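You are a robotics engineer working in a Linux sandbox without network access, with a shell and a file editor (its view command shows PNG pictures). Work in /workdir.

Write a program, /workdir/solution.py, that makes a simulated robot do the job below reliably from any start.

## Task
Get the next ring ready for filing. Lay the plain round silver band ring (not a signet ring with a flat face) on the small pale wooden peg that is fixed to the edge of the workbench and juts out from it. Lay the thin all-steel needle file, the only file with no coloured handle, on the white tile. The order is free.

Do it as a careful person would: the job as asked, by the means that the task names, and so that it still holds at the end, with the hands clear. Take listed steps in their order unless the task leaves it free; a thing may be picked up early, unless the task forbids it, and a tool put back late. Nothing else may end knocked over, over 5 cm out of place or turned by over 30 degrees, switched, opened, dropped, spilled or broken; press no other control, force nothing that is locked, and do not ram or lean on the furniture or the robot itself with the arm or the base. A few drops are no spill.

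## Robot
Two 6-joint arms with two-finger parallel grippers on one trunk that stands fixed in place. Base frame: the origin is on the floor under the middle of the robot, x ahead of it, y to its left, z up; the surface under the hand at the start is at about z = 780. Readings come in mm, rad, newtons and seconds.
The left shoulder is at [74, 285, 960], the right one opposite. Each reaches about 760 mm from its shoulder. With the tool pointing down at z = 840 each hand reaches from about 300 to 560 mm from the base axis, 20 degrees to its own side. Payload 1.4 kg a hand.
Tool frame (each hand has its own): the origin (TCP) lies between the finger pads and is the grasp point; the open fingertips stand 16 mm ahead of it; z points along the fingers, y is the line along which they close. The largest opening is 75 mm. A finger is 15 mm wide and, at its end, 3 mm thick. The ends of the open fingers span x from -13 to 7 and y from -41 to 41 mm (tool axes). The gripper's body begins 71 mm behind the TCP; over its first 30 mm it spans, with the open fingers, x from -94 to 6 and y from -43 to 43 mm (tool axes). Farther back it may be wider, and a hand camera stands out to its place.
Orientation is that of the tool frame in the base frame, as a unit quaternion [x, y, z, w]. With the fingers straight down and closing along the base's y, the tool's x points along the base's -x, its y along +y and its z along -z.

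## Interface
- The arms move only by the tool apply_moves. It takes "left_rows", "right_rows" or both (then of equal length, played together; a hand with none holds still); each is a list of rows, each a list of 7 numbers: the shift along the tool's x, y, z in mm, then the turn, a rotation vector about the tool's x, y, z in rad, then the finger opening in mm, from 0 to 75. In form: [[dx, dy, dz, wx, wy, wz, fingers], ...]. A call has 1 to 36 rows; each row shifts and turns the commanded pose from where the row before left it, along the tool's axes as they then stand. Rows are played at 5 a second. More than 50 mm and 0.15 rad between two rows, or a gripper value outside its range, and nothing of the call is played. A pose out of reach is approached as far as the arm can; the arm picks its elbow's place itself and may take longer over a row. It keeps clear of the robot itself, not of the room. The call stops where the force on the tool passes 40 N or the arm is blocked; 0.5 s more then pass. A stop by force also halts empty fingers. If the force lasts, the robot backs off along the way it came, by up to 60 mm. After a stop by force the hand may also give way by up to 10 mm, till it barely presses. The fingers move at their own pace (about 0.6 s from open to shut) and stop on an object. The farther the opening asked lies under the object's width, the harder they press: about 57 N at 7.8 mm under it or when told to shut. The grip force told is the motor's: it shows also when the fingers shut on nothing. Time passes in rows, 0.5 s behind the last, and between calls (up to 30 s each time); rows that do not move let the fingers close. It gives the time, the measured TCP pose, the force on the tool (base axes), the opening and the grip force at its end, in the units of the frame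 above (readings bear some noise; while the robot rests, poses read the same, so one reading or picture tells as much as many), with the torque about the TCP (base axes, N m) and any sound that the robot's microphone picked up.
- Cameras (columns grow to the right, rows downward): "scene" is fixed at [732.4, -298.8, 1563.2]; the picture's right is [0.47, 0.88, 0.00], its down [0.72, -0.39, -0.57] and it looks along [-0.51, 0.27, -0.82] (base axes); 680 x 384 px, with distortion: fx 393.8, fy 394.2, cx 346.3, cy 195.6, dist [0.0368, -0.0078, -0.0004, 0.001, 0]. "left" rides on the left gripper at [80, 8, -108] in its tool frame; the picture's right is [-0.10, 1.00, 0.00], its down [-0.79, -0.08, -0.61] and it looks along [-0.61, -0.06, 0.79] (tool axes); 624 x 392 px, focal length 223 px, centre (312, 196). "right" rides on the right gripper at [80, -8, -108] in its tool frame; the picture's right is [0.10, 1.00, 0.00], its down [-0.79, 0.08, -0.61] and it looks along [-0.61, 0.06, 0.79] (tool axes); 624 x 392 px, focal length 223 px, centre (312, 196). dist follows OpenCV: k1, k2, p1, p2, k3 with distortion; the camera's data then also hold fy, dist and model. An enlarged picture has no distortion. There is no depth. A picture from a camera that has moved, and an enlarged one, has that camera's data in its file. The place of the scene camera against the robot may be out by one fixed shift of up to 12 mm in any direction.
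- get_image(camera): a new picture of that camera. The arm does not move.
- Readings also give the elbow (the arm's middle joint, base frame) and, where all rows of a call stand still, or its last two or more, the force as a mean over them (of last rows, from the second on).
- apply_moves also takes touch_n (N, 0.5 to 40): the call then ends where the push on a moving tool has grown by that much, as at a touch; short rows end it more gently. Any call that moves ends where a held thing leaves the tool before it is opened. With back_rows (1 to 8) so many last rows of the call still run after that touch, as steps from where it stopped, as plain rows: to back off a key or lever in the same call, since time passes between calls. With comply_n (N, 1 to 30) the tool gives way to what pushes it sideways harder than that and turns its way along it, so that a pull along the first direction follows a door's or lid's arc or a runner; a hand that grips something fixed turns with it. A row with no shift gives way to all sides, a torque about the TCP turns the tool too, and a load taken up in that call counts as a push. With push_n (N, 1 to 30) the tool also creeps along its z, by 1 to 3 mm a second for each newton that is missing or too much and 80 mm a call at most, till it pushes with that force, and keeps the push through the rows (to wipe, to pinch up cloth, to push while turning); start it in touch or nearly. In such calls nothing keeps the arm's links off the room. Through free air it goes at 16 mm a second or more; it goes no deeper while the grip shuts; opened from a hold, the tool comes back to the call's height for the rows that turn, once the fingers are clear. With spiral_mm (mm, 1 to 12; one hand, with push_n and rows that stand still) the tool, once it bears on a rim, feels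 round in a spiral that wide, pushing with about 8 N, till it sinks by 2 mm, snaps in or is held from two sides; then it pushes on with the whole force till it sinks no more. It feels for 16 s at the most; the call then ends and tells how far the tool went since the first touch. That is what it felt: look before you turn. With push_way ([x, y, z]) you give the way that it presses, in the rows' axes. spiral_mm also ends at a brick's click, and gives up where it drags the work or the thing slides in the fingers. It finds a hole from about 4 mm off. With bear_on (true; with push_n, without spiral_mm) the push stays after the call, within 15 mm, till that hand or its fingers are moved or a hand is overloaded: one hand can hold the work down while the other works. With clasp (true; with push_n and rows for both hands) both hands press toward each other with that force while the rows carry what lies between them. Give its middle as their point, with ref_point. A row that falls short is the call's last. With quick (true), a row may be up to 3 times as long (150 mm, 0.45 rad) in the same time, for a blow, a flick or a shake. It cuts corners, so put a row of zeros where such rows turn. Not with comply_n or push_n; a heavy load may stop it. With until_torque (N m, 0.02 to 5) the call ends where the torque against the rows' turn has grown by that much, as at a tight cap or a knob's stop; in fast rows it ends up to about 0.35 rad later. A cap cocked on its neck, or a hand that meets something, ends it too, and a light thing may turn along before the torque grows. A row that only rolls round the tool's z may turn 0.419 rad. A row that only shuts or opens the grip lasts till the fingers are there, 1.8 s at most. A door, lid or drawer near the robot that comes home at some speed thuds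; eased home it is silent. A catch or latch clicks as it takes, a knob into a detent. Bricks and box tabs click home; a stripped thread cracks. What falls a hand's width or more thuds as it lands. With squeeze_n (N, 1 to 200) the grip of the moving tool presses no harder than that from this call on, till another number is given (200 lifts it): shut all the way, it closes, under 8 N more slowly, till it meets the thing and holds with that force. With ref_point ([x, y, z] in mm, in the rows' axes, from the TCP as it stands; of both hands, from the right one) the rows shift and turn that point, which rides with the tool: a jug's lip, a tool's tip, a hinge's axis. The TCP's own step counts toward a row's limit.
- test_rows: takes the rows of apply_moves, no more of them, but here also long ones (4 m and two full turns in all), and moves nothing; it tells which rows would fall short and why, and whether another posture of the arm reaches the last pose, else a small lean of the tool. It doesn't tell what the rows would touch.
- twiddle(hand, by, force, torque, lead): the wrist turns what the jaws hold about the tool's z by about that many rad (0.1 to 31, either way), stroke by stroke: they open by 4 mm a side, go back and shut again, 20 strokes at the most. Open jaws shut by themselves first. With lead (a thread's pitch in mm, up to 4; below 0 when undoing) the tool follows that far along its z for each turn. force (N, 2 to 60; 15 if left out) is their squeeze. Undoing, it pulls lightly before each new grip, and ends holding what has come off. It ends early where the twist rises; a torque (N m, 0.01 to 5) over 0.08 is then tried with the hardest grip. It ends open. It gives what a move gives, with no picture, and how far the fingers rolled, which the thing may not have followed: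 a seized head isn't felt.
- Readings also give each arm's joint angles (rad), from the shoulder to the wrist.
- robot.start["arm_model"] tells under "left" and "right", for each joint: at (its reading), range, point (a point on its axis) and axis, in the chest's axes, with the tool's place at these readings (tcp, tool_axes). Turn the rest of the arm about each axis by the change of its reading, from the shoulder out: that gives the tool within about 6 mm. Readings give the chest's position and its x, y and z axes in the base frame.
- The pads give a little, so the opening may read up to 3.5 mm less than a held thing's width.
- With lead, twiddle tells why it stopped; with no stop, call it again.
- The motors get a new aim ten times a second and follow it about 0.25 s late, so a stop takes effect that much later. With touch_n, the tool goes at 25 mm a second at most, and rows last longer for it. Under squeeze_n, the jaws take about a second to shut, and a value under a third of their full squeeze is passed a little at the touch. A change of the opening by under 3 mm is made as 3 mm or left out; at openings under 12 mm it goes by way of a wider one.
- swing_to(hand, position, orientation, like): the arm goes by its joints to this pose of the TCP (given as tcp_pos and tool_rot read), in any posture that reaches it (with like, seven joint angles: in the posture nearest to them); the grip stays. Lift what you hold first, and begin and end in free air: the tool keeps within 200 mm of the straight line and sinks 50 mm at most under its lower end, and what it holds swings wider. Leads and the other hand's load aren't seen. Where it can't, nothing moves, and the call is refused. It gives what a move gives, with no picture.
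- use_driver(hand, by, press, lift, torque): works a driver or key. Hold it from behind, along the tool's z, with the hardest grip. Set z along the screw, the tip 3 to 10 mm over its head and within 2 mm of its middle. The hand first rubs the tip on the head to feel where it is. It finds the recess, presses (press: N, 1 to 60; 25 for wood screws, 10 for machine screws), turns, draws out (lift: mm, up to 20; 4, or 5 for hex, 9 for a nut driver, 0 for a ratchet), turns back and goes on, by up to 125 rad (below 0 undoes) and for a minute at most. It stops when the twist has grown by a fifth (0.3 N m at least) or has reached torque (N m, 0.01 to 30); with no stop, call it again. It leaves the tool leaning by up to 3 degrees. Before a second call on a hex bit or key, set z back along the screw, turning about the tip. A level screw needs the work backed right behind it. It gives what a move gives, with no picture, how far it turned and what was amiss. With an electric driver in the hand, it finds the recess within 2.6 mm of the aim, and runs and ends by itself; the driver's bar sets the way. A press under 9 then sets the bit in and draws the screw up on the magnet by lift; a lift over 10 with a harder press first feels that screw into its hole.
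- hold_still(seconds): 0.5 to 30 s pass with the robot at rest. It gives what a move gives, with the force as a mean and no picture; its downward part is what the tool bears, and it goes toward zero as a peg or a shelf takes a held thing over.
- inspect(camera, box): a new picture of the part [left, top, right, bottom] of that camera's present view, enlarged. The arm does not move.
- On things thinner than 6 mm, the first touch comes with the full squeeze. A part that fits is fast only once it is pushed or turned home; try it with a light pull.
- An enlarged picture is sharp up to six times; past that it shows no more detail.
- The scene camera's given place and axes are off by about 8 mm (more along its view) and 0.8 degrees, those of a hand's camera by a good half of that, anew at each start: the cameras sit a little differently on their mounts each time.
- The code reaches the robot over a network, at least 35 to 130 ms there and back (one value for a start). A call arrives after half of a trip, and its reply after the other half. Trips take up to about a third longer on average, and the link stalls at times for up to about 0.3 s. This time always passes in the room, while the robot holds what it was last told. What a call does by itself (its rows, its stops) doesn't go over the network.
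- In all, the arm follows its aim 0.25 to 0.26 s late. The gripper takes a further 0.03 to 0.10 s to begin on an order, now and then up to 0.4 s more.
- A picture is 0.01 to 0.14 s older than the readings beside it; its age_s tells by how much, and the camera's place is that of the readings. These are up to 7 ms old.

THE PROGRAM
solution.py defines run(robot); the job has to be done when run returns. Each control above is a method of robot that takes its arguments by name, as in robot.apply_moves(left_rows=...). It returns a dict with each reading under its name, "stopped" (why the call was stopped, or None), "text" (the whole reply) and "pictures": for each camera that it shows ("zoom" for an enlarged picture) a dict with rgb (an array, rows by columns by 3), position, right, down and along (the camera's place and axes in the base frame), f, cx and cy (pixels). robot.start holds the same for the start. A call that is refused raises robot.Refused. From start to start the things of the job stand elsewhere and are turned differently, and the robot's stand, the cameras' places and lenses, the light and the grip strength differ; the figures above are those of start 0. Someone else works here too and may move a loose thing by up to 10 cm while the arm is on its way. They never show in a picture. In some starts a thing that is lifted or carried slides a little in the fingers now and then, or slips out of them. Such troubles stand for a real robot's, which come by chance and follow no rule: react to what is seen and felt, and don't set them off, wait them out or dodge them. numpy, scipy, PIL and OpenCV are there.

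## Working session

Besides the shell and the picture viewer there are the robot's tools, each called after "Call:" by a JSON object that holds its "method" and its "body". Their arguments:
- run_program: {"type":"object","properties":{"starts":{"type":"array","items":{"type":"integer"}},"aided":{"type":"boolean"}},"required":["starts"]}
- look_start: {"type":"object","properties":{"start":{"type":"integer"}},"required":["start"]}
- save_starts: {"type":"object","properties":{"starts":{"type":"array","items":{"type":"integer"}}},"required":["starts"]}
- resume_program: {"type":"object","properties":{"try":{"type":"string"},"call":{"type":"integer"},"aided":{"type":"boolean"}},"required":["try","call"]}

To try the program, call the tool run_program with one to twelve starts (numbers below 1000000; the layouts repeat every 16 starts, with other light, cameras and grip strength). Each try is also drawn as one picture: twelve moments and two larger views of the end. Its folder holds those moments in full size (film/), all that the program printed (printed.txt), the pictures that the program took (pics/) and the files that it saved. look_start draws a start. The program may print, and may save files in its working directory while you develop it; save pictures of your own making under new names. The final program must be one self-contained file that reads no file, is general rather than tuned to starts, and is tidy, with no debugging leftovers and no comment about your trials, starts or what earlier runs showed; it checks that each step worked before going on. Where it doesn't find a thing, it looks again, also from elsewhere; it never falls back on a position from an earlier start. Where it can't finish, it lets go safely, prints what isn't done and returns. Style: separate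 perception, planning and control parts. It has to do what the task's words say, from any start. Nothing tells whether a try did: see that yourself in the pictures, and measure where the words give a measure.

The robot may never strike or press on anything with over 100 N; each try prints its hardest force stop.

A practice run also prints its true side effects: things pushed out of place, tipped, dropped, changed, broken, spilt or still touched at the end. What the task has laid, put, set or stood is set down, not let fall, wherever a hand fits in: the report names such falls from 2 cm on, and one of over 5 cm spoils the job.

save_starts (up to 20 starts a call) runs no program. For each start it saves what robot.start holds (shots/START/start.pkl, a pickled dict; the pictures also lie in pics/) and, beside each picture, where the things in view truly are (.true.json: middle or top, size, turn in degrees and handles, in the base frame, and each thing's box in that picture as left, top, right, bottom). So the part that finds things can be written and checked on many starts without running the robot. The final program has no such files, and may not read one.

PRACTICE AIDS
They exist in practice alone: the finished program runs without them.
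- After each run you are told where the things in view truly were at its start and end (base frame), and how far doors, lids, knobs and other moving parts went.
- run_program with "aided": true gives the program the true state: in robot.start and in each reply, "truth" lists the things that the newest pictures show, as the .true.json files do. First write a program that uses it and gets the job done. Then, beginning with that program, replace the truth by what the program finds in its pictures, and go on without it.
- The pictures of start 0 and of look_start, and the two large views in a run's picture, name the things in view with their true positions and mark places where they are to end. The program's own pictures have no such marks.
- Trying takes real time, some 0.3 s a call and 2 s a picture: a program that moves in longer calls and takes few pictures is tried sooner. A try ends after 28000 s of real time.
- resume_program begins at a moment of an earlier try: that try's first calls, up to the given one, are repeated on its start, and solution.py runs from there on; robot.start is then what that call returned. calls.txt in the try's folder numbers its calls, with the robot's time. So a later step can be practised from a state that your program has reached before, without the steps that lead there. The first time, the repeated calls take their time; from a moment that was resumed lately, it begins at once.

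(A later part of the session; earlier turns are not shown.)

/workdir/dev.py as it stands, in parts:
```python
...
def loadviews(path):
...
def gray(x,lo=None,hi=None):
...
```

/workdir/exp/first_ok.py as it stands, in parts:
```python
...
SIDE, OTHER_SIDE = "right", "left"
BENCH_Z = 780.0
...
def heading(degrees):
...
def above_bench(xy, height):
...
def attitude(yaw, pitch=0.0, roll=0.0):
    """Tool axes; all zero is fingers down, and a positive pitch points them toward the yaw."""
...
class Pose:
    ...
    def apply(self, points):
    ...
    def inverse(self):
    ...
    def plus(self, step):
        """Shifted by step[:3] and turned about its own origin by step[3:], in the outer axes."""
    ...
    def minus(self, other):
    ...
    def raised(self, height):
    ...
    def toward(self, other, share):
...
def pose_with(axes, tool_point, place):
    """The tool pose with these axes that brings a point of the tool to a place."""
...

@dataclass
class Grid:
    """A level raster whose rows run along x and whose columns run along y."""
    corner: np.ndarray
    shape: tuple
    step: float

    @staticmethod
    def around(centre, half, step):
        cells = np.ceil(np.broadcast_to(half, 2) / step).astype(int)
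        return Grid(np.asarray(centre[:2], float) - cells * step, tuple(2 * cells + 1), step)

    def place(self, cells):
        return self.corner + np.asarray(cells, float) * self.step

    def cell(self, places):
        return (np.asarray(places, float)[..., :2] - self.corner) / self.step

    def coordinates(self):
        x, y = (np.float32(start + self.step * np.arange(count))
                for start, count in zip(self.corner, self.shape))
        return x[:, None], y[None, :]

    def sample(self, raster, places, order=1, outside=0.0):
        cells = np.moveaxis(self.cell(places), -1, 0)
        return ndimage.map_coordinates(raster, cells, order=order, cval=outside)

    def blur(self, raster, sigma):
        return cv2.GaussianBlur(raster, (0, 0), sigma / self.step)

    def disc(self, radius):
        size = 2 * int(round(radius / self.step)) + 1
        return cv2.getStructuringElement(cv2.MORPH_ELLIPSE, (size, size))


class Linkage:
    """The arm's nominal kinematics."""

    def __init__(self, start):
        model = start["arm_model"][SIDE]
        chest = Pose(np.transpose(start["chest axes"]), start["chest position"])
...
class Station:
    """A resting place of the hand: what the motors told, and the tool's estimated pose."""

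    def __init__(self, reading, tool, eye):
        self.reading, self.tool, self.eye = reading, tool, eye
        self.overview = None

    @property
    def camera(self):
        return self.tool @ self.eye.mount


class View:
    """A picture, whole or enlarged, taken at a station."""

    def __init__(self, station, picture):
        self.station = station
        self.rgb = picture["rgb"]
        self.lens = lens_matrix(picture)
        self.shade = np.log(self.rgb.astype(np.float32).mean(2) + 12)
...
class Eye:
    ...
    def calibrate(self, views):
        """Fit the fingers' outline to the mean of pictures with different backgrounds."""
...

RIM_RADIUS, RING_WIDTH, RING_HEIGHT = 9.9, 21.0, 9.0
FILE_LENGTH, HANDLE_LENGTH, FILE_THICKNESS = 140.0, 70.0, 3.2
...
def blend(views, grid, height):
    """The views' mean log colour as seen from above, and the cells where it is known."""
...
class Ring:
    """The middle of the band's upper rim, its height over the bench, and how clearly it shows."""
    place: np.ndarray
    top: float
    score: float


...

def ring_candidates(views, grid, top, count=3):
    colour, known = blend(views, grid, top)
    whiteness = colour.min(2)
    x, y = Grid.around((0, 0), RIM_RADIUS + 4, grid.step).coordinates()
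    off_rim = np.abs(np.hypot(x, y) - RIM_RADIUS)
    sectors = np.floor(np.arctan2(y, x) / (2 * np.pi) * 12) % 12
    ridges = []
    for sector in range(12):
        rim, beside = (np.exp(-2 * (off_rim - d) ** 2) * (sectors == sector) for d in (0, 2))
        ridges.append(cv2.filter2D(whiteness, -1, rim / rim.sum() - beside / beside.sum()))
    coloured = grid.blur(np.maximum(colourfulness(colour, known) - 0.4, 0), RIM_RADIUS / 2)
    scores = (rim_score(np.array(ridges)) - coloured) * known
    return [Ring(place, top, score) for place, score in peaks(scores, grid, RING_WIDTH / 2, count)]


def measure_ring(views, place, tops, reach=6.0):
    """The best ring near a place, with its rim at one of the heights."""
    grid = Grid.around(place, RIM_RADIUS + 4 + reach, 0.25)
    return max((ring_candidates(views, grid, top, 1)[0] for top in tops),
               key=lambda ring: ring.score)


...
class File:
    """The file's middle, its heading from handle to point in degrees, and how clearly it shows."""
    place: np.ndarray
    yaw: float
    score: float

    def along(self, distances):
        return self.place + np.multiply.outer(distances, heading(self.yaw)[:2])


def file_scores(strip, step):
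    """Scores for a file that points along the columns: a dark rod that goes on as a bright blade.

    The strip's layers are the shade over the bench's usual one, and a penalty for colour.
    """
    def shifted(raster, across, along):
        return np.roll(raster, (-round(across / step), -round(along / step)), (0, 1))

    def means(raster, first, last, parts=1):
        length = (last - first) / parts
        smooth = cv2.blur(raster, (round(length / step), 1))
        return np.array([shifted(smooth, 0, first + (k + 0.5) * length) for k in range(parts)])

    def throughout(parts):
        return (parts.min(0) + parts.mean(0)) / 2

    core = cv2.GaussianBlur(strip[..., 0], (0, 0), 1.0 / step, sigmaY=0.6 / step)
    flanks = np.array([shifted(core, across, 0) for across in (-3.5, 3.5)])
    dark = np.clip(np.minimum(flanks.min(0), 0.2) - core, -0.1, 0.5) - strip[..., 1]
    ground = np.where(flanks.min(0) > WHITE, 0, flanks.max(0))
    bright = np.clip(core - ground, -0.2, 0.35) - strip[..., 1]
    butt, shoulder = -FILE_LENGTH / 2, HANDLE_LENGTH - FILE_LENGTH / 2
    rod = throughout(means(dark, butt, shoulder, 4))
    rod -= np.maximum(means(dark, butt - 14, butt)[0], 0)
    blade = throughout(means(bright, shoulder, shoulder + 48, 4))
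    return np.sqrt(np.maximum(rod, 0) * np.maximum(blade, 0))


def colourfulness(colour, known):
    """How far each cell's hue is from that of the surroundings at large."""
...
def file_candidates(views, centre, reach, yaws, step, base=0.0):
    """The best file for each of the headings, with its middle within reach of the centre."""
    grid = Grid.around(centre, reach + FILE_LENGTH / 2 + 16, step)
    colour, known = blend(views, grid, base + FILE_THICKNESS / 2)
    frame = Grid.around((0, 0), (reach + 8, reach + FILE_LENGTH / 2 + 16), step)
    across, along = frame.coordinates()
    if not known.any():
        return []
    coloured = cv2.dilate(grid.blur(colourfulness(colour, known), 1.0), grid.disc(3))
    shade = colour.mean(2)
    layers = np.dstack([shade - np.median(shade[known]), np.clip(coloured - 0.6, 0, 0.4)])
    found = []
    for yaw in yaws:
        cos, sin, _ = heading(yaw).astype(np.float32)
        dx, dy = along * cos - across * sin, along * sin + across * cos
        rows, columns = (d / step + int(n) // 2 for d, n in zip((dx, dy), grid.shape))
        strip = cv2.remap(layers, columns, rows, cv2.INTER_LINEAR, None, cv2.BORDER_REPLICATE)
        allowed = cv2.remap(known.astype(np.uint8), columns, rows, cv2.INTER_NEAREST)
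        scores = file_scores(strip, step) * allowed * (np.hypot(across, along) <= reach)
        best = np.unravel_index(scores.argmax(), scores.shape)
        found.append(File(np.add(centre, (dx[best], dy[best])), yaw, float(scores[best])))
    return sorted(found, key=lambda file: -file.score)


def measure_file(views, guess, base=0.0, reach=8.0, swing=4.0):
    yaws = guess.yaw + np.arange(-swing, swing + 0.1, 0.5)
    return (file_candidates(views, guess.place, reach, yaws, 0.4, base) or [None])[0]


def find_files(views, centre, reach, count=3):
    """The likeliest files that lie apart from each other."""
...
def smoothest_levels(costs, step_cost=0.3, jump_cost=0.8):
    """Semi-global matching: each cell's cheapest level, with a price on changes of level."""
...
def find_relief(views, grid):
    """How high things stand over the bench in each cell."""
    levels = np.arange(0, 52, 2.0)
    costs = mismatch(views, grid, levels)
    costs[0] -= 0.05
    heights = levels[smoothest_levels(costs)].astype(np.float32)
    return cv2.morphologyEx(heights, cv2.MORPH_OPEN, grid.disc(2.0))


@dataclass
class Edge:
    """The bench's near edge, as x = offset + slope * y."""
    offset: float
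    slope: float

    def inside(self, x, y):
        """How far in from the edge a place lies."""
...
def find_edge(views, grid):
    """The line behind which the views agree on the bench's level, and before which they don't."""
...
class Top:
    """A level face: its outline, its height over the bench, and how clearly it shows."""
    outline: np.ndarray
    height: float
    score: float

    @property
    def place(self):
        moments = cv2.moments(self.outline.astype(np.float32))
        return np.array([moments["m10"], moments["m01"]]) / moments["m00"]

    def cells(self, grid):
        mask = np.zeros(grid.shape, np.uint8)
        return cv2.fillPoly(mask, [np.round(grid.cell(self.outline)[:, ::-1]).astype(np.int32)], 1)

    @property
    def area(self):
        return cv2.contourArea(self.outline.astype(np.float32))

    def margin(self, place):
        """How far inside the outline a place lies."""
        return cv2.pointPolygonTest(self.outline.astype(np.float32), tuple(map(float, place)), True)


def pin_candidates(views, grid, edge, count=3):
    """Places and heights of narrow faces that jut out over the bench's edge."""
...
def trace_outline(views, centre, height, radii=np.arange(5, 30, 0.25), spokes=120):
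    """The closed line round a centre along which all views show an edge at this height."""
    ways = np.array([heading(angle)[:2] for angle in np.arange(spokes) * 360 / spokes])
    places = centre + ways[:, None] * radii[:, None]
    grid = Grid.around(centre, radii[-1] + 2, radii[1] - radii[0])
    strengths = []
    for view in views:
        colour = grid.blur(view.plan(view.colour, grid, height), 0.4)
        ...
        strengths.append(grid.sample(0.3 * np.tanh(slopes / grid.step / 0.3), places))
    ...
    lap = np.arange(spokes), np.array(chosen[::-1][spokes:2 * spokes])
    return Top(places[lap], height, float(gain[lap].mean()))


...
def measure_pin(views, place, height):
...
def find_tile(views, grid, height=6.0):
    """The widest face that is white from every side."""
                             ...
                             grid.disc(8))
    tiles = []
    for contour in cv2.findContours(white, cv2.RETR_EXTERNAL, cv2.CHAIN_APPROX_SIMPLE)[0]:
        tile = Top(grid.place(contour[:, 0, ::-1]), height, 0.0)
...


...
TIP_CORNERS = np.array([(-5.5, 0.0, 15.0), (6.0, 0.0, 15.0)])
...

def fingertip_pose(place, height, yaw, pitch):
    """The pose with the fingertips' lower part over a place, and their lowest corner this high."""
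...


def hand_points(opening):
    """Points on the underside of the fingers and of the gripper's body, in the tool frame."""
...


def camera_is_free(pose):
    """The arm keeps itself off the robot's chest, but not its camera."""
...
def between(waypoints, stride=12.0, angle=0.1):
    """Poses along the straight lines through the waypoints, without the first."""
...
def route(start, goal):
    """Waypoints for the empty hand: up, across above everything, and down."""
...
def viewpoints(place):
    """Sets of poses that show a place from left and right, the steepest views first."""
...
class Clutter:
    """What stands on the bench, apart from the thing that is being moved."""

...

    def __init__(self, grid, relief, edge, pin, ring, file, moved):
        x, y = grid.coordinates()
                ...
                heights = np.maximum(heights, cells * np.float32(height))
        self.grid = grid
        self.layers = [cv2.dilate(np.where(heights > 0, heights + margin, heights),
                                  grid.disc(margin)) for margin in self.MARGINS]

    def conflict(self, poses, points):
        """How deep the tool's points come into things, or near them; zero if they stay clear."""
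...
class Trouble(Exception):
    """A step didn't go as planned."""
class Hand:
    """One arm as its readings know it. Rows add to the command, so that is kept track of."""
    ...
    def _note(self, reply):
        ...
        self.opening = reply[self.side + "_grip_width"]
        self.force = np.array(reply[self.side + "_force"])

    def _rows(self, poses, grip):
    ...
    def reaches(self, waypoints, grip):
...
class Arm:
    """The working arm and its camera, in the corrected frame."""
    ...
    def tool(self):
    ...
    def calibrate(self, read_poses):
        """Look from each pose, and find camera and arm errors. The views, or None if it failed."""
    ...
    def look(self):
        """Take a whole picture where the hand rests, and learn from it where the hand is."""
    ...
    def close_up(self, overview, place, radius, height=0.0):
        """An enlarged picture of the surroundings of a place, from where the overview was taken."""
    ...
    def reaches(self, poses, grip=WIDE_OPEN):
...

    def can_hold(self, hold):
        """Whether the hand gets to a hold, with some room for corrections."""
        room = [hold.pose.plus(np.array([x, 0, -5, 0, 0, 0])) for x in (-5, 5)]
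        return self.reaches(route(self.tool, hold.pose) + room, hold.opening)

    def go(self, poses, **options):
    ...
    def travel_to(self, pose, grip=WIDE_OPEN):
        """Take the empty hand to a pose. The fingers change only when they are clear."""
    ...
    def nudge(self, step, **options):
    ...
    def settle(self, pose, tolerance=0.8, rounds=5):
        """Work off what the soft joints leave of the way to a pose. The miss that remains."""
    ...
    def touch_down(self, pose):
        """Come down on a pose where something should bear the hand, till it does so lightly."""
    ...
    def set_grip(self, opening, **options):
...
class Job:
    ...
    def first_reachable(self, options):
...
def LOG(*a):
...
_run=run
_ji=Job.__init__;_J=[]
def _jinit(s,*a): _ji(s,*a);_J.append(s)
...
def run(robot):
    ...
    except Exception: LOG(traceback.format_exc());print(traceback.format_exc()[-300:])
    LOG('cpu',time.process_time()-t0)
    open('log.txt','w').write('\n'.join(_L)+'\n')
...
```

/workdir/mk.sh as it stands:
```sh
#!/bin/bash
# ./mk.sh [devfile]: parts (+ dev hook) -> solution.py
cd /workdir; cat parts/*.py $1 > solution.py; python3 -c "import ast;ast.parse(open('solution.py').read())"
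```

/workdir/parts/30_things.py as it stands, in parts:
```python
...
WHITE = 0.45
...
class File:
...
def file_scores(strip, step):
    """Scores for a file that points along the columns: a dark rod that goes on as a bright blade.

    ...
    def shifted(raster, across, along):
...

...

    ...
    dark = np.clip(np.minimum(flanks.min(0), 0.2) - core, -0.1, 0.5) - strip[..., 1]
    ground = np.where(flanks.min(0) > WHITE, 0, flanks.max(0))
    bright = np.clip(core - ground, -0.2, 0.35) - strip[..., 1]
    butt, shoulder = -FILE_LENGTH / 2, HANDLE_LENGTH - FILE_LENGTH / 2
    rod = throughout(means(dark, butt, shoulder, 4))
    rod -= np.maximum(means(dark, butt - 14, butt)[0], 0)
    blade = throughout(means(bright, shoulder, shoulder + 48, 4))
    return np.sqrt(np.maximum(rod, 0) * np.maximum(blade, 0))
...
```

View /workdir/v/a.png

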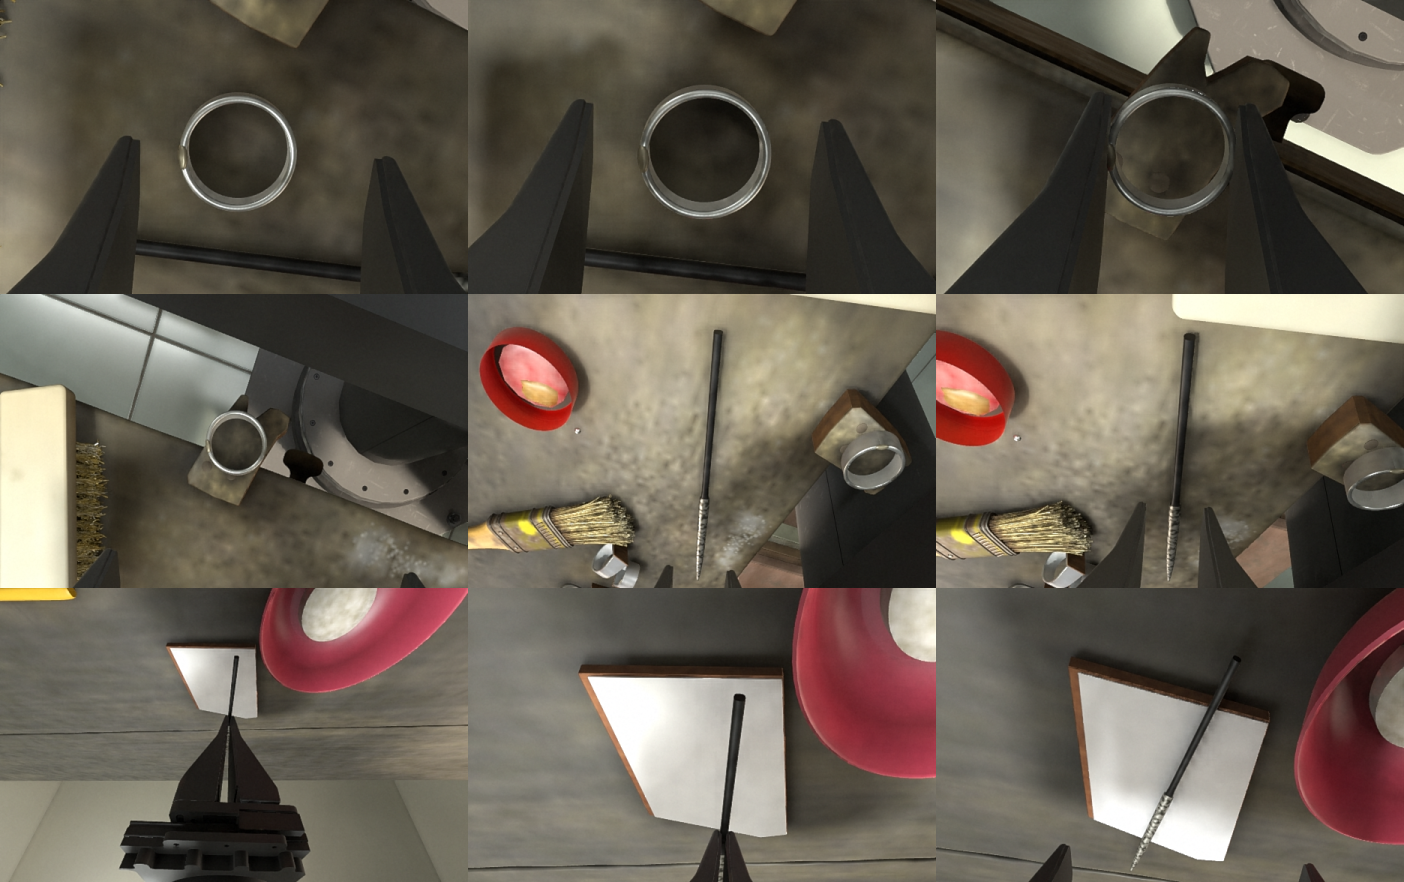

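View /workdir/v/b.png

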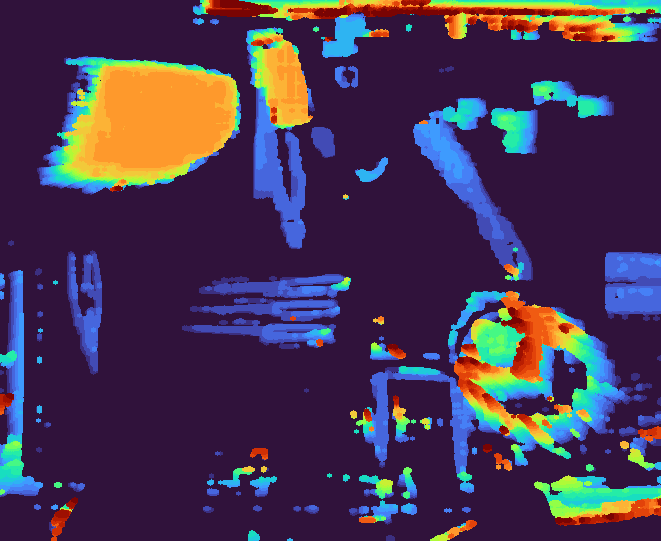

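```bash
cd /workdir
python3 - <<'E'
s=open('/workdir/parts/30_things.py').read()
s=s.replace("RIM_RADIUS, RING_WIDTH, RING_HEIGHT = 9.9, 21.0, 9.0","RING_WIDTH, RING_HEIGHT, RIM_RADIUS, RIM_HEIGHT = 21.0, 9.0, 9.9, 8.0")
s=s.replace('''    """The middle of the band's upper rim, its height over the bench, and how clearly it shows."""
    place: np.ndarray
    top: float
    score: float
''','''    """The band's middle, how high over the bench it lies, and how clearly it shows."""
    place: np.ndarray
    base: float
    score: float = 0.0
''')
s=s.replace('''def ring_candidates(views, grid, top, count=3):
    colour, known = blend(views, grid, top)''','''def ring_candidates(views, grid, base, count=3):
    colour, known = blend(views, grid, base + RIM_HEIGHT)''').replace("[Ring(place, top, score)","[Ring(place, base, score)")
s=s.replace('''def measure_ring(views, place, tops, reach=6.0):
    """The best ring near a place, with its rim at one of the heights."""''','''def measure_ring(views, place, bases, reach=8.0):
    """The best ring near a place that lies at one of the heights."""''').replace("ring_candidates(views, grid, top, 1)[0] for top in tops","ring_candidates(views, grid, base, 1)[0] for base in bases")
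s=s.replace('''    """The file's middle, its heading from handle to point in degrees, and how clearly it shows."""
    place: np.ndarray
    yaw: float
    score: float
''','''    """The file's middle, its heading from handle to point, and as for the ring."""
    place: np.ndarray
    yaw: float
    base: float
    score: float = 0.0
''').replace("yaw, float(scores[best])))","yaw, base, float(scores[best])))")
s=s.replace('''    return np.sqrt(np.maximum(rod, 0) * np.maximum(blade, 0))
''','''    change = np.diff(means(core, shoulder - 8, shoulder + 8, 2), axis=0)[0]
    return np.sqrt(np.maximum(rod, 0) * np.maximum(blade, 0)) * (0.6 + 0.5 * np.tanh(change / 0.6))
''')
s=s.replace('''def measure_file(views, guess, base=0.0, reach=8.0, swing=4.0):''','''def measure_file(views, guess, reach=8.0, swing=4.0):''').replace("yaws, 0.4, base) or","yaws, 0.4, guess.base) or")
s=s.replace('''    heights = levels[smoothest_levels(costs)].astype(np.float32)
    return cv2.morphologyEx(heights, cv2.MORPH_OPEN, grid.disc(2.0))
''','''    heights = levels[smoothest_levels(costs)].astype(np.float32)
    heights = cv2.morphologyEx(heights, cv2.MORPH_OPEN, grid.disc(2.0))
    coloured = (colourfulness(*blend(views, grid, 10.0)) > 0.6).astype(np.uint8)
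    plastic, count = ndimage.label(cv2.morphologyEx(coloured, cv2.MORPH_OPEN, grid.disc(2.0)))
    for label in range(1, count + 1):
        heights[plastic == label] = np.percentile(heights[plastic == label], 88)
    wide = cv2.morphologyEx(heights, cv2.MORPH_OPEN, grid.disc(4.0))
    return np.maximum(np.minimum(heights, 12), wide)
''').replace('''    """How high things stand over the bench in each cell."""''','''    """How high things stand over the bench in each cell.

    Coloured plastic has no grain to match, so it is filled up to the height of its edges.
    """''')
s=s.replace('''    height: float
    score: float

    @property
    def place''','''    height: float

    @property
    def place''').replace('''"""A level face: its outline, its height over the bench, and how clearly it shows."""''','''"""A level face: its outline and its height over the bench."""''')
s=s.replace("Top(places[lap], height, float(gain[lap].mean()))","Top(places[lap], height)")
a=s.index("    tiles = []\n")
s=s[:a]+'''    contours = cv2.findContours(white, cv2.RETR_EXTERNAL, cv2.CHAIN_APPROX_SIMPLE)[0]
    faces = (Top(grid.place(contour[:, 0, ::-1]), height) for contour in contours)
    return max((face for face in faces if 3000 < face.area < 25000),
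               key=lambda face: face.margin(face.place), default=None)


'''
open('/workdir/parts/30_things.py','w').write(s)

s=open('/workdir/parts/40_planning.py').read()
a=s.index('    def __init__(self, grid, relief');b=s.index('        self.grid = grid\n')
s=s[:a]+'''    def __init__(self, grid, heights):
'''+s[b:]
s=s.replace('''    """What stands on the bench, apart from the thing that is being moved."""''','''    """What stands in the way, as heights over the bench."""''')
a=s.index('@dataclass\nclass Hold')
s=s[:a]+'''@dataclass
class Hold:
    """A way to stand over a thing, to take it or to leave it; height is the fingertips'."""
    place: np.ndarray
    height: float
    yaw: float
    pitch: float
    opening: float
    cost: float

    @property
    def pose(self):
        axes = attitude(self.yaw, self.pitch)
        low, high = sorted(TIP_CORNERS @ axes.T, key=lambda corner: corner[2])
        pinch = np.r_[(0.75 * low + 0.25 * high)[:2], low[2]]
        return Pose(axes, above_bench(self.place, self.height) - pinch)


def freest_first(clutter, holds, shut):
    def cost(hold):
        points = np.vstack([hand_points(hold.opening), hand_points(shut)])
        return hold.cost + clutter.conflict([hold.pose], points)

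    return sorted((hold for hold in holds if camera_is_free(hold.pose)), key=cost)


def ring_holds(clutter, place, base, pitch, openings):
    """Fingers round the band's outside, their tips just above what it lies on."""
    holds = [Hold(place, base + 1.8, yaw, pitch, opening,
                  abs(yaw - 25) / 40 + (openings[0] - opening) / 5)
             for yaw, opening in itertools.product(range(-60, 111, 10), openings)]
    return freest_first(clutter, holds, RING_WIDTH)


def file_holds(clutter, file):
    """Fingers across the handle near the file's middle. They lean out, as far places need."""
    holds = []
    for end, grip, pitch, opening in itertools.product((0, 180), (-12, -22, 8), (22, 30), (20, 14)):
        yaw = (file.yaw + end + 150) % 360 - 150
        cost = abs(yaw - 20) / 60 + abs(grip + 12) / 10 + (pitch - 22) / 4 + (20 - opening) / 6
        holds.append(Hold(file.along(grip), file.base, yaw, pitch, opening, cost))
    return freest_first(clutter, holds, FILE_THICKNESS)


def tile_holds(clutter, tile, ahead, pitch):
    """Holds that lay a file, whose middle is ahead of the fingers, along the tile."""
    holds = []
    for yaw, short in itertools.product(range(-60, 91, 10), (0, 12)):
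        way = heading(yaw)[:2]
        support = min(next(d for d in itertools.count() if tile.margin(tile.place + d * end) < 12)
                      for end in (way, -way))
        holds.append(Hold(tile.place - (ahead + short) * way, tile.height, yaw, pitch, 24,
                          abs(yaw - 10) / 20 - support / 20 + short / 2))
    return freest_first(clutter, holds, FILE_THICKNESS)


def carries(clutter, start, goal, load, levels, by_way_of=(0, 0, 0)):
    """Paths that bring the load over the goal with the TCP at one of the levels, the best first."""
    points = np.vstack([hand_points(RING_WIDTH)[::3], load])
    found = []
    for level, (turn_from, turn_to) in itertools.product(
            levels, ((0, 0.5), (0.15, 0.5), (0, 1), (0.3, 0.7), (0.5, 1))):
        first, last = (pose.raised(level - pose.origin[2]) for pose in (start, goal))
        turned = Pose(last.axes, last.origin + by_way_of)
        path = [first, Pose(first.axes, first.toward(turned, turn_from).origin),
                Pose(last.axes, first.toward(turned, turn_to).origin), turned, last]
        poses = between(path, 5.0, 0.05)
        if all(camera_is_free(pose) for pose in poses):
            found.append((clutter.conflict(poses, points) + level / 10 + turn_to, path))
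    return [path for _, path in sorted(found, key=lambda pair: pair[0])]


'''
a=s.index('def fingertip_pose');b=s.index('def hand_points')
s=s[:a]+s[b:]
open('/workdir/parts/40_planning.py','w').write(s)

s=open('/workdir/parts/50_control.py').read()
s=s.replace('''        self.force = np.array(reply[self.side + "_force"])
''','')
s=s.replace('''    def can_hold(self, hold):
        """Whether the hand gets to a hold, with some room for corrections."""
        room = [hold.pose.plus(np.array([x, 0, -5, 0, 0, 0])) for x in (-5, 5)]
        return self.reaches(route(self.tool, hold.pose) + room, hold.opening)
''','''    def first_reachable(self, holds):
        """The first hold that the hand gets to with some room for corrections, or None."""
        for hold in holds:
            room = [hold.pose.plus(np.array([x, 0, -5, 0, 0, 0])) for x in (-5, 5)]
            if self.reaches(route(self.tool, hold.pose) + room, hold.opening):
                return hold
        return None
''')
open('/workdir/parts/50_control.py','w').write(s)
E
cat > parts/60_job.py <<'E'
# ======================================================================================
# The job
# ======================================================================================

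def poses_of(table):
    return [Pose(attitude(yaw, pitch), place) for place, yaw, pitch in table]


PARKED = {SIDE: Pose(attitude(0), (330, -260, 950)), OTHER_SIDE: Pose(attitude(0), (300, 300, 960))}
NEAR_SWEEP = poses_of([((300, -220, 900), 0, -25), ((300, -150, 900), 0, -25),
                       ((300, -80, 900), 0, -25), ((260, -120, 870), 30, -25),
                       ((260, -180, 870), 0, -25)])
FAR_SWEEP = poses_of([((370, -220, 880), 0, -10), ((370, -90, 880), 15, -10),
                      ((450, -90, 890), 20, 5), ((450, -220, 890), 0, 5),
                      ((520, -180, 880), 0, 18), ((520, -100, 880), 20, 20)])
WIDE_SWEEP = poses_of([((480, 0, 900), 30, 20), ((370, 30, 900), 40, 0), ((270, 10, 900), 45, -15),
                       ((280, -330, 900), 0, -25), ((280, -430, 900), -20, -20),
                       ((400, -430, 900), -20, 0), ((490, -350, 900), -10, 15)])
BENCH = Grid.around((430, -180), (270, 330), 1.0)
RING_SEEN, FILE_SEEN, PIN_SEEN = 0.17, 0.2, 0.25


class Scout:
    """Looks round the bench with the hand camera, and keeps what is known of it."""

    def __init__(self, arm):
        self.arm = arm
        self.edge = self.relief = self.pin = self.tile = self.ring = self.file = None

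    def sweep(self, poses):
        views = []
        for pose in poses:
            if self.arm.reaches(route(self.arm.tool, pose)):
                self.arm.travel_to(pose)
                views.append(self.arm.look())
        return views

    def look_round(self, place, radius, height):
        """Whole and enlarged views of a place from several sides; none if it is out of reach."""
        wide, close = [], []
        for poses in viewpoints(place):
            poses.sort(key=lambda pose: pose.origin[1], reverse=self.arm.tool.origin[1] > place[1])
            if self.arm.reaches(route(self.arm.tool, poses[0]) + poses[1:]):
                for pose in poses:
                    self.arm.travel_to(pose)
                    wide.append(self.arm.look())
                    close.append(self.arm.close_up(wide[-1], place, radius, height))
                break
        return wide, close

    def ever_wider(self, views):
        """The views at hand, then new ones of the bench's middle, then of all within reach."""
        if views:
            yield views
        views = self.sweep(NEAR_SWEEP + FAR_SWEEP)
        yield views
        yield views + self.sweep(WIDE_SWEEP)

    def survey(self):
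        for shift in ((0, 0, 0), (-10, 35, 0), (0, -35, -10)):
            near = self.arm.calibrate([pose.plus(np.r_[shift, 0, 0, 0]) for pose in NEAR_SWEEP])
            LOG("calibrated", bool(near), self.arm.eye.mount.minus(self.arm.eye.told)[:3], [len(t.weights) for t in self.arm.tracker.ties])
            if near:
                break
        else:
            raise Trouble("the hand camera couldn't be calibrated")
        views = near + self.sweep(FAR_SWEEP)
        self.edge = find_edge(near, Grid.around((240, -150), (75, 180), 1.0))
        self.relief = find_relief(views, BENCH)
        self.tile = find_tile(views, BENCH)
        self.ring = next(iter(self.ring_guesses(views)), None)
        self.file = next(iter(self.file_guesses(views)), None)
        for cells, _ in self.shapes(self.ring, self.file, self.tile):
            self.relief[cv2.dilate(cells, BENCH.disc(7)) > 0] = 0
        return near

    def search_pin(self, views):
        strip = Grid.around((self.edge.offset - 150 * self.edge.slope, -150), (50, 260), 1.0)
        for views in self.ever_wider(views):
            for place, height, score in pin_candidates(views, strip, self.edge):
                close = self.look_round(place, 45, height)[1] if score > PIN_SEEN else []
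                pin = measure_pin(close, place, height) if close else None
                LOG("pin", place, height, score, pin and (pin.place, pin.height, pin.area))
                if pin and 350 < pin.area < 1800 and pin.margin(pin.place) > 7:
                    return pin
        raise Trouble("the bench pin wasn't found")

    def search_tile(self):
        for views in self.ever_wider([]):
            tile = find_tile(views, BENCH)
            if tile:
                return tile
        raise Trouble("the white tile wasn't found")

    def base_at(self, place):
        """How high over the bench a thing lies at this place."""
        return max([top.height for top in (self.pin, self.tile) if top and top.margin(place) > 0],
                   default=0.0)

    def ring_guesses(self, views):
        rings = ring_candidates(views, Grid(BENCH.corner, tuple(2 * n for n in BENCH.shape), 0.5), 0)
        for top in filter(None, (self.pin, self.tile)):
            rings += ring_candidates(views, Grid.around(top.place, 60, 0.5), top.height, 1)
        rings.sort(key=lambda ring: -ring.score)
        LOG("ring guesses", [(r.place, r.base, round(r.score, 2)) for r in rings[:3]])
        return [ring for ring in rings[:3] if ring.score > 0.7 * RING_SEEN]

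    def file_guesses(self, views):
        files = find_files(views, (400, -170), 330)
        LOG("file guesses", [(f.place, f.yaw, round(f.score, 2)) for f in files])
        return [file for file in files
                if file.score > 0.7 * FILE_SEEN and self.edge.inside(*file.place) > -10]

    @staticmethod
    def shapes(*things):
        """The cells that each of the things covers, and its height."""
        for thing in filter(None, things):
            yield thing.cells(BENCH), thing.height

    def clutter(self, moved, close):
        """What is in the way of moving a thing; around it, the close views tell that best."""
        patch = Grid.around(np.round(moved.place), 40, 1.0)
        corner = np.round(BENCH.cell(patch.corner)).astype(int)
        spans = (np.clip(start + np.arange(count), 0, size - 1)
                 for start, count, size in zip(corner, patch.shape, BENCH.shape))
        heights = self.relief.copy()
        heights[np.ix_(*spans)] = find_relief(close, patch)
        heights *= self.edge.inside(*BENCH.coordinates()) > 3
        known = (self.pin, self.tile, self.ring, self.file)
        for cells, _ in self.shapes(*known):
            heights[cv2.dilate(cells, BENCH.disc(7)) > 0] = 0
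        for cells, height in self.shapes(*(thing for thing in known if thing is not moved)):
            heights = np.maximum(heights, cells * np.float32(height))
        return Clutter(BENCH, heights)


class Errand:
    """Bringing one thing to its place: find it, move it, look again, until it lies there."""

    ATTEMPTS = 8
    name = words = least_width = None

    def __init__(self, scout):
        self.scout, self.arm = scout, scout.arm
        self.way_back = []

    @property
    def thing(self):
        return getattr(self.scout, self.name)

    @thing.setter
    def thing(self, thing):
        setattr(self.scout, self.name, thing)

    def locate(self):
        """Measure the thing where it should be, or else search for it. The close views of it."""
        def confirm(guess):
            found, wide, close = self.measure(guess)
            LOG(self.name, found)
            self.thing = found
            return wide, close

        wide, close = confirm(self.thing) if self.thing else ([], [])
        if self.thing:
            return close
        for views in self.scout.ever_wider(wide):
            for guess in self.guesses(views):
                close = confirm(guess)[1]
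                if self.thing:
                    return close
        raise Trouble("it wasn't found")

    def holding(self):
        return self.arm.hand.grip == 0 and self.arm.hand.opening > self.least_width

    def check_held(self):
        if not self.holding():
            raise Trouble("it isn't in the fingers")

    def carry(self, paths):
        path = next((path for path in paths if self.arm.reaches(path, 0)), None)
        if path is None:
            raise Trouble("no way to carry it was found")
        LOG("carry", [p.origin for p in path])
        self.way_back += path
        self.arm.go(path[:1], stride=8.0, pause=0)
        self.check_held()
        self.arm.go(path[1:], stride=15.0)
        self.check_held()

    def release(self, opening):
        self.way_back = []
        self.arm.set_grip(opening)
        self.arm.nudge(np.r_[0, 0, 25, 0, 0, 0])

    def recover(self):
        """After trouble, set down what is held where it came from, and get the hand clear."""
        arm, way, self.way_back = self.arm, self.way_back, []
        if way and self.holding():
            arm.set_grip(0)
        if way and self.holding():
            here = arm.tool
            gone = [np.linalg.norm((pose.origin - way[0].origin)[:2]) for pose in way + [here]]
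            behind = [pose for pose, far in zip(way[1:], gone[1:]) if far <= gone[-1]]
            if behind:
                arm.go([here.raised(behind[-1].origin[2] - here.origin[2])] + behind[::-1])
            arm.touch_down(way[0])
        elif way:
            self.thing.place = arm.tool.apply(TIP_CORNERS.mean(0))[:2]
        self.release(max(arm.hand.grip, arm.hand.opening + 8, 20))

    def do(self):
        """Returns once the thing has been seen in its place."""
        for attempt in range(self.ATTEMPTS + 1):
            close = self.locate()
            if self.is_done():
                return
            try:
                if attempt < self.ATTEMPTS:
                    self.move(self.scout.clutter(self.thing, close))
            except Trouble as trouble:
                LOG("trouble", trouble, self.arm.hand.opening)
                self.recover()
        raise Trouble("every attempt failed")


class RingErrand(Errand):
    name, words, least_width = "ring", "laying the ring on the bench pin", RING_WIDTH / 3

    def guesses(self, views):
        return self.scout.ring_guesses(views)

    def measure(self, guess):
        wide, close = self.scout.look_round(guess.place, 50, guess.base)
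        ring = measure_ring(close, guess.place, np.arange(-2, 17, 1.5))
        LOG("measured", ring)
        return ring if ring.score > RING_SEEN else None, wide, close

    def is_done(self):
        pin = self.scout.pin
        return np.linalg.norm(self.thing.place - pin.place) < 4 and self.thing.base > pin.height - 4

    def plan(self, clutter):
        """The fingers lean back, which keeps the camera off the chest at the pin."""
        ring, pin = self.thing, self.scout.pin
        for pitch in (-25, -15, -5):
            take = self.arm.first_reachable(
                ring_holds(clutter, ring.place, ring.base, pitch, (33, 29, 26)))
            leave = take and self.arm.first_reachable(
                ring_holds(clutter, pin.place, pin.height, pitch, (42, 34)))
            if leave:
                return take, leave
        raise Trouble("it can't be reached")

    def sight(self, place, base):
        """The ring as seen from where the hand is."""
        view = self.arm.close_up(self.arm.look(), place, RING_WIDTH + 3, base + RIM_HEIGHT)
        ring = measure_ring([view], place, [base])
        LOG("sight ring", ring, ring.place - place)
        return ring

    def take(self, hold):
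        arm = self.arm
        arm.travel_to(hold.pose.raised(35), hold.opening)
        for height in (13, 0):
            ring = self.sight(hold.place, self.thing.base)
            if ring.score < 0.7 * RING_SEEN or np.linalg.norm(ring.place - hold.place) > 4:
                raise Trouble("it has been moved")
            hold.place = self.thing.place = ring.place
            miss = arm.settle(hold.pose.raised(height))
            LOG("settled", height, hold.pose.raised(height).minus(arm.tool)[:3])
        if miss > 3.5:
            raise Trouble("the fingers didn't get round it")
        arm.set_grip(0, squeeze_n=25)
        self.way_back = [arm.tool]
        LOG("grip", arm.hand.opening, hold.pose.minus(arm.tool)[:3])
        self.check_held()

    def move(self, clutter):
        arm, pin, ring = self.arm, self.scout.pin, self.thing
        if abs(ring.base - self.scout.base_at(ring.place)) < 4:
            ring.base = self.scout.base_at(ring.place)
        take, leave = self.plan(clutter)
        LOG("holds", [(h.yaw, h.pitch, h.opening, round(clutter.conflict([h.pose], hand_points(h.opening)), 1)) for h in (take, leave)])
        self.take(take)
        foot = arm.tool.inverse().apply(above_bench(ring.place, ring.base)) * [1, 0, 1]
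        band = foot + [RING_WIDTH / 2 * heading(a) @ arm.tool.axes for a in range(0, 360, 20)]
        goal = above_bench(pin.place, pin.height)
        pose = pose_with(leave.pose.axes, foot, goal)
        over_bench = (0 if pin.margin(ring.place) > 0 else RING_WIDTH, 0, 0)
        self.carry(carries(clutter, arm.tool, pose, band, pose.origin[2] + np.arange(9, 35, 6),
                           over_bench))
        seen = arm.tool.apply(foot)
        held = self.sight(seen[:2], seen[2] - BENCH_Z)
        if held.score > RING_SEEN / 2:
            foot = arm.tool.inverse().apply(above_bench(held.place, held.base)) * [1, 0, 1]
            pose = pose_with(leave.pose.axes, foot, goal)
        arm.settle(pose.raised(4), tolerance=0.6)
        self.check_held()
        LOG("touch", arm.touch_down(pose), pose.minus(arm.tool)[:3], arm.hand.opening)
        self.thing = Ring(pin.place, pin.height)
        self.release(leave.opening)


class FileErrand(Errand):
    name, words, least_width = "file", "laying the all-steel file on the white tile", 0.7

    def guesses(self, views):
        return self.scout.file_guesses(views)

    def measure(self, guess):
        scout = self.scout
        wide, close = scout.look_round(guess.place, 85, guess.base)
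        if scout.tile and scout.tile.margin(guess.place) > -30:
            scout.tile = find_tile(wide, Grid.around(scout.tile.place, 160, 1.0)) or scout.tile
            LOG("tile", scout.tile.place, scout.tile.area)
        guess.base = scout.base_at(guess.place)
        file = measure_file(close, guess, reach=15, swing=10)
        LOG("measured", file)
        return file if file and file.score > FILE_SEEN else None, wide, close

    def is_done(self):
        tile = self.scout.tile
        return tile.margin(self.thing.place) > 0.5 * tile.margin(tile.place)

    def leave_hold(self, clutter, take):
        ahead = (self.thing.place - take.place) @ heading(take.yaw)[:2]
        return self.arm.first_reachable(tile_holds(clutter, self.scout.tile, ahead, take.pitch))

    def plan(self, clutter):
        for take in file_holds(clutter, self.thing):
            leave = self.arm.first_reachable([take]) and self.leave_hold(clutter, take)
            if leave:
                return take, leave
        raise Trouble("it can't be reached")

    def take(self, hold):
        arm, known = self.arm, self.thing
        across = heading(known.yaw + 90)[:2]
        arm.travel_to(hold.pose.raised(50), hold.opening)
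        for height in (14, 5):
            file = measure_file([arm.close_up(arm.look(), known.place, 80, known.base)], known)
            LOG("sight file", file, file and file.place - known.place)
            if file is None or file.score < 0.7 * FILE_SEEN:
                raise Trouble("it has been moved")
            hold.place = hold.place + across * ((file.along(-12) - hold.place) @ across)
            arm.settle(hold.pose.raised(height), tolerance=1.5)
        miss = arm.touch_down(hold.pose)
        LOG("touch", miss, hold.pose.minus(arm.tool)[:3])
        arm.set_grip(0, squeeze_n=30)
        self.way_back = [arm.tool]
        LOG("grip", arm.hand.opening, hold.pose.minus(arm.tool)[:3])
        self.check_held()

    def tile_has_stayed(self):
        """Look for the tile from where the hand is, and note where it now lies."""
        known = self.scout.tile
        grid = Grid.around(known.place, 170, 1.0)
        tile = find_tile([self.arm.look()], grid)
        LOG("tile seen", tile and (tile.place, tile.area), self.arm.hand.opening)
        if tile and (tile.cells(grid) & known.cells(grid)).sum() > 0.85 * tile.area:
            return True
        self.scout.tile = tile
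        return False

    def move(self, clutter):
        arm, file = self.arm, self.thing
        take, leave = self.plan(clutter)
        LOG("holds", [(h.yaw, h.pitch, h.opening, round(clutter.conflict([h.pose], hand_points(h.opening)), 1)) for h in (take, leave)])
        self.take(take)
        rod = arm.tool.inverse().apply([above_bench(place, file.base) for place in
                                        file.along(np.linspace(-0.5, 0.5, 50) * FILE_LENGTH)])
        levels = arm.tool.origin[2] - file.base + np.array([32, 39, 46])
        for _ in range(3):
            self.carry(carries(clutter, arm.tool, leave.pose, rod, levels))
            if self.tile_has_stayed():
                break
            leave = self.scout.tile and self.leave_hold(clutter, take)
            if not leave:
                raise Trouble("the tile has been moved")
        arm.settle(leave.pose.raised(10), tolerance=2)
        self.check_held()
        LOG("touch", arm.touch_down(leave.pose), leave.pose.minus(arm.tool)[:3], arm.hand.opening)
        self.thing = File(self.scout.tile.place, file.yaw + leave.yaw - take.yaw, leave.height)
        self.release(leave.opening)

    def locate(self):
        self.scout.tile = self.scout.tile or self.scout.search_tile()
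        return super().locate()


def run(robot):
    Hand(robot, OTHER_SIDE).move([PARKED[OTHER_SIDE]])
    arm = Arm(robot)
    scout = Scout(arm)
    ring, file = RingErrand(scout), FileErrand(scout)
    scout.pin = scout.search_pin(scout.survey())
    for errand in (ring, file, ring):
        errand.do()
    arm.travel_to(PARKED[SIDE])
E
python3 - <<'E'
s=open('/workdir/parts/30_things.py').read()
s=s.replace('''    base: float
    score: float = 0.0


def rim_score''','''    base: float
    score: float = 0.0

    @property
    def height(self):
        return self.base + RING_HEIGHT

    def cells(self, grid):
        x, y = grid.coordinates()
        return (np.hypot(x - self.place[0], y - self.place[1]) < RING_WIDTH / 2).astype(np.uint8)


def rim_score''')
s=s.replace('''    def along(self, distances):
        return self.place + np.multiply.outer(distances, heading(self.yaw)[:2])
''','''    @property
    def height(self):
        return self.base + FILE_THICKNESS

    def along(self, distances):
        return self.place + np.multiply.outer(distances, heading(self.yaw)[:2])

    def cells(self, grid):
        ends = np.round(grid.cell(self.along(np.array([-0.5, 0.5]) * FILE_LENGTH))).astype(int)
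        line = cv2.line(np.zeros(grid.shape, np.uint8), *ends[:, ::-1].tolist(), 1)
        return cv2.dilate(line, grid.disc(FILE_THICKNESS / 2))
''')
open('/workdir/parts/30_things.py','w').write(s)
s=open('/workdir/exp/hook.py').read()
s=s.replace('Job.__init__','Scout.__init__').replace("    LOG('cpu'","    LOG('cpu'")
open('/workdir/exp/hook.py','w').write(s)
E
./mk.sh exp/hook.py; cat > t14.py <<'E'
from dev import *
V,X=loadviews('runs/008_start0/views.pkl')
rel=find_relief([V[k] for k in range(11)],BENCH);cv2.imwrite('v/b.png',cv2.applyColorMap(gray(rel,0,50),cv2.COLORMAP_TURBO))
print(measure_file([V[48],V[50],V[52]],File(np.array([579,-92.]),-10,6.),15,10),find_files([V[k] for k in range(11)],(400,-170),330))
print(measure_ring([],(200,-150),[0]),measure_file([],File(np.array([579,-92.]),-10,6.)),find_tile([V[45]],Grid.around((579,-92),170,1.)).place)
E
python3 t14.py
```

```text
File(place=array([585.59, -93.85]), yaw=np.float64(-9.0), base=6.0, score=0.20970278978347778) [File(place=array([ 243.7 , -113.46]), yaw=np.float64(106.0), base=0.0, score=0.4058366119861603), File(place=array([ 476.33, -410.68]), yaw=np.float64(181.5), base=0.0, score=0.18655389547348022), File(place=array([ 465.43, -249.11]), yaw=np.float64(274.0), base=0.0, score=0.12435651570558548)]
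Ring(place=array([ 178., -172.]), base=0, score=0.0) None [582.1  -98.51]
```

View /workdir/v/b.png

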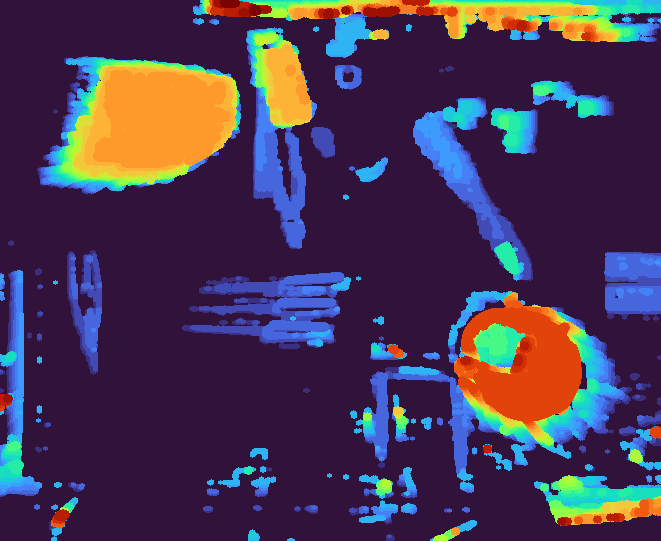

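```bash
cd /workdir; python3 - <<'E'
s=open('/workdir/parts/30_things.py').read()
s=s.replace("heights[plastic == label] = np.percentile(heights[plastic == label], 88)","heights[plastic == label] = max(np.percentile(heights[plastic == label], 88), 12)")
s=s.replace('''    coloured = (colourfulness(*blend(views, grid, 10.0)) > 0.6).astype(np.uint8)
''','''    coloured = ndimage.binary_fill_holes(colourfulness(*blend(views, grid, 10.0)) > 0.6)
''').replace("ndimage.label(cv2.morphologyEx(coloured, cv2.MORPH_OPEN, grid.disc(2.0)))","ndimage.label(ndimage.binary_opening(coloured, grid.disc(2.0)))")
a=s.index("    ground = np.where(");b=s.index("    butt, shoulder")
s=s[:a]+'''    on_white = np.min([shifted(core, across, 0) for across in (-7, -4, 4, 7)], axis=0) > WHITE
    stands_out = np.where(on_white, flanks.min(0) - core, core - flanks.max(0))
    stands_out = np.clip(stands_out, -0.2, 0.35) - strip[..., 1]
'''+s[b:]
s=s.replace("means(bright, shoulder","means(stands_out, shoulder").replace("goes on as a bright blade","goes on as a paler blade")
open('/workdir/parts/30_things.py','w').write(s)
E
python3 t14.py; ./mk.sh exp/hook.py
```

```text
File(place=array([585.2 , -93.79]), yaw=np.float64(-9.0), base=6.0, score=0.18310609459877014) [File(place=array([ 243.7 , -113.46]), yaw=np.float64(106.0), base=0.0, score=0.4058366119861603), File(place=array([ 476.33, -410.68]), yaw=np.float64(181.5), base=0.0, score=0.18655389547348022), File(place=array([ 465.43, -249.11]), yaw=np.float64(274.0), base=0.0, score=0.12435651570558548)]
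Ring(place=array([ 178., -172.]), base=0, score=0.0) None [582.1  -98.51]
```

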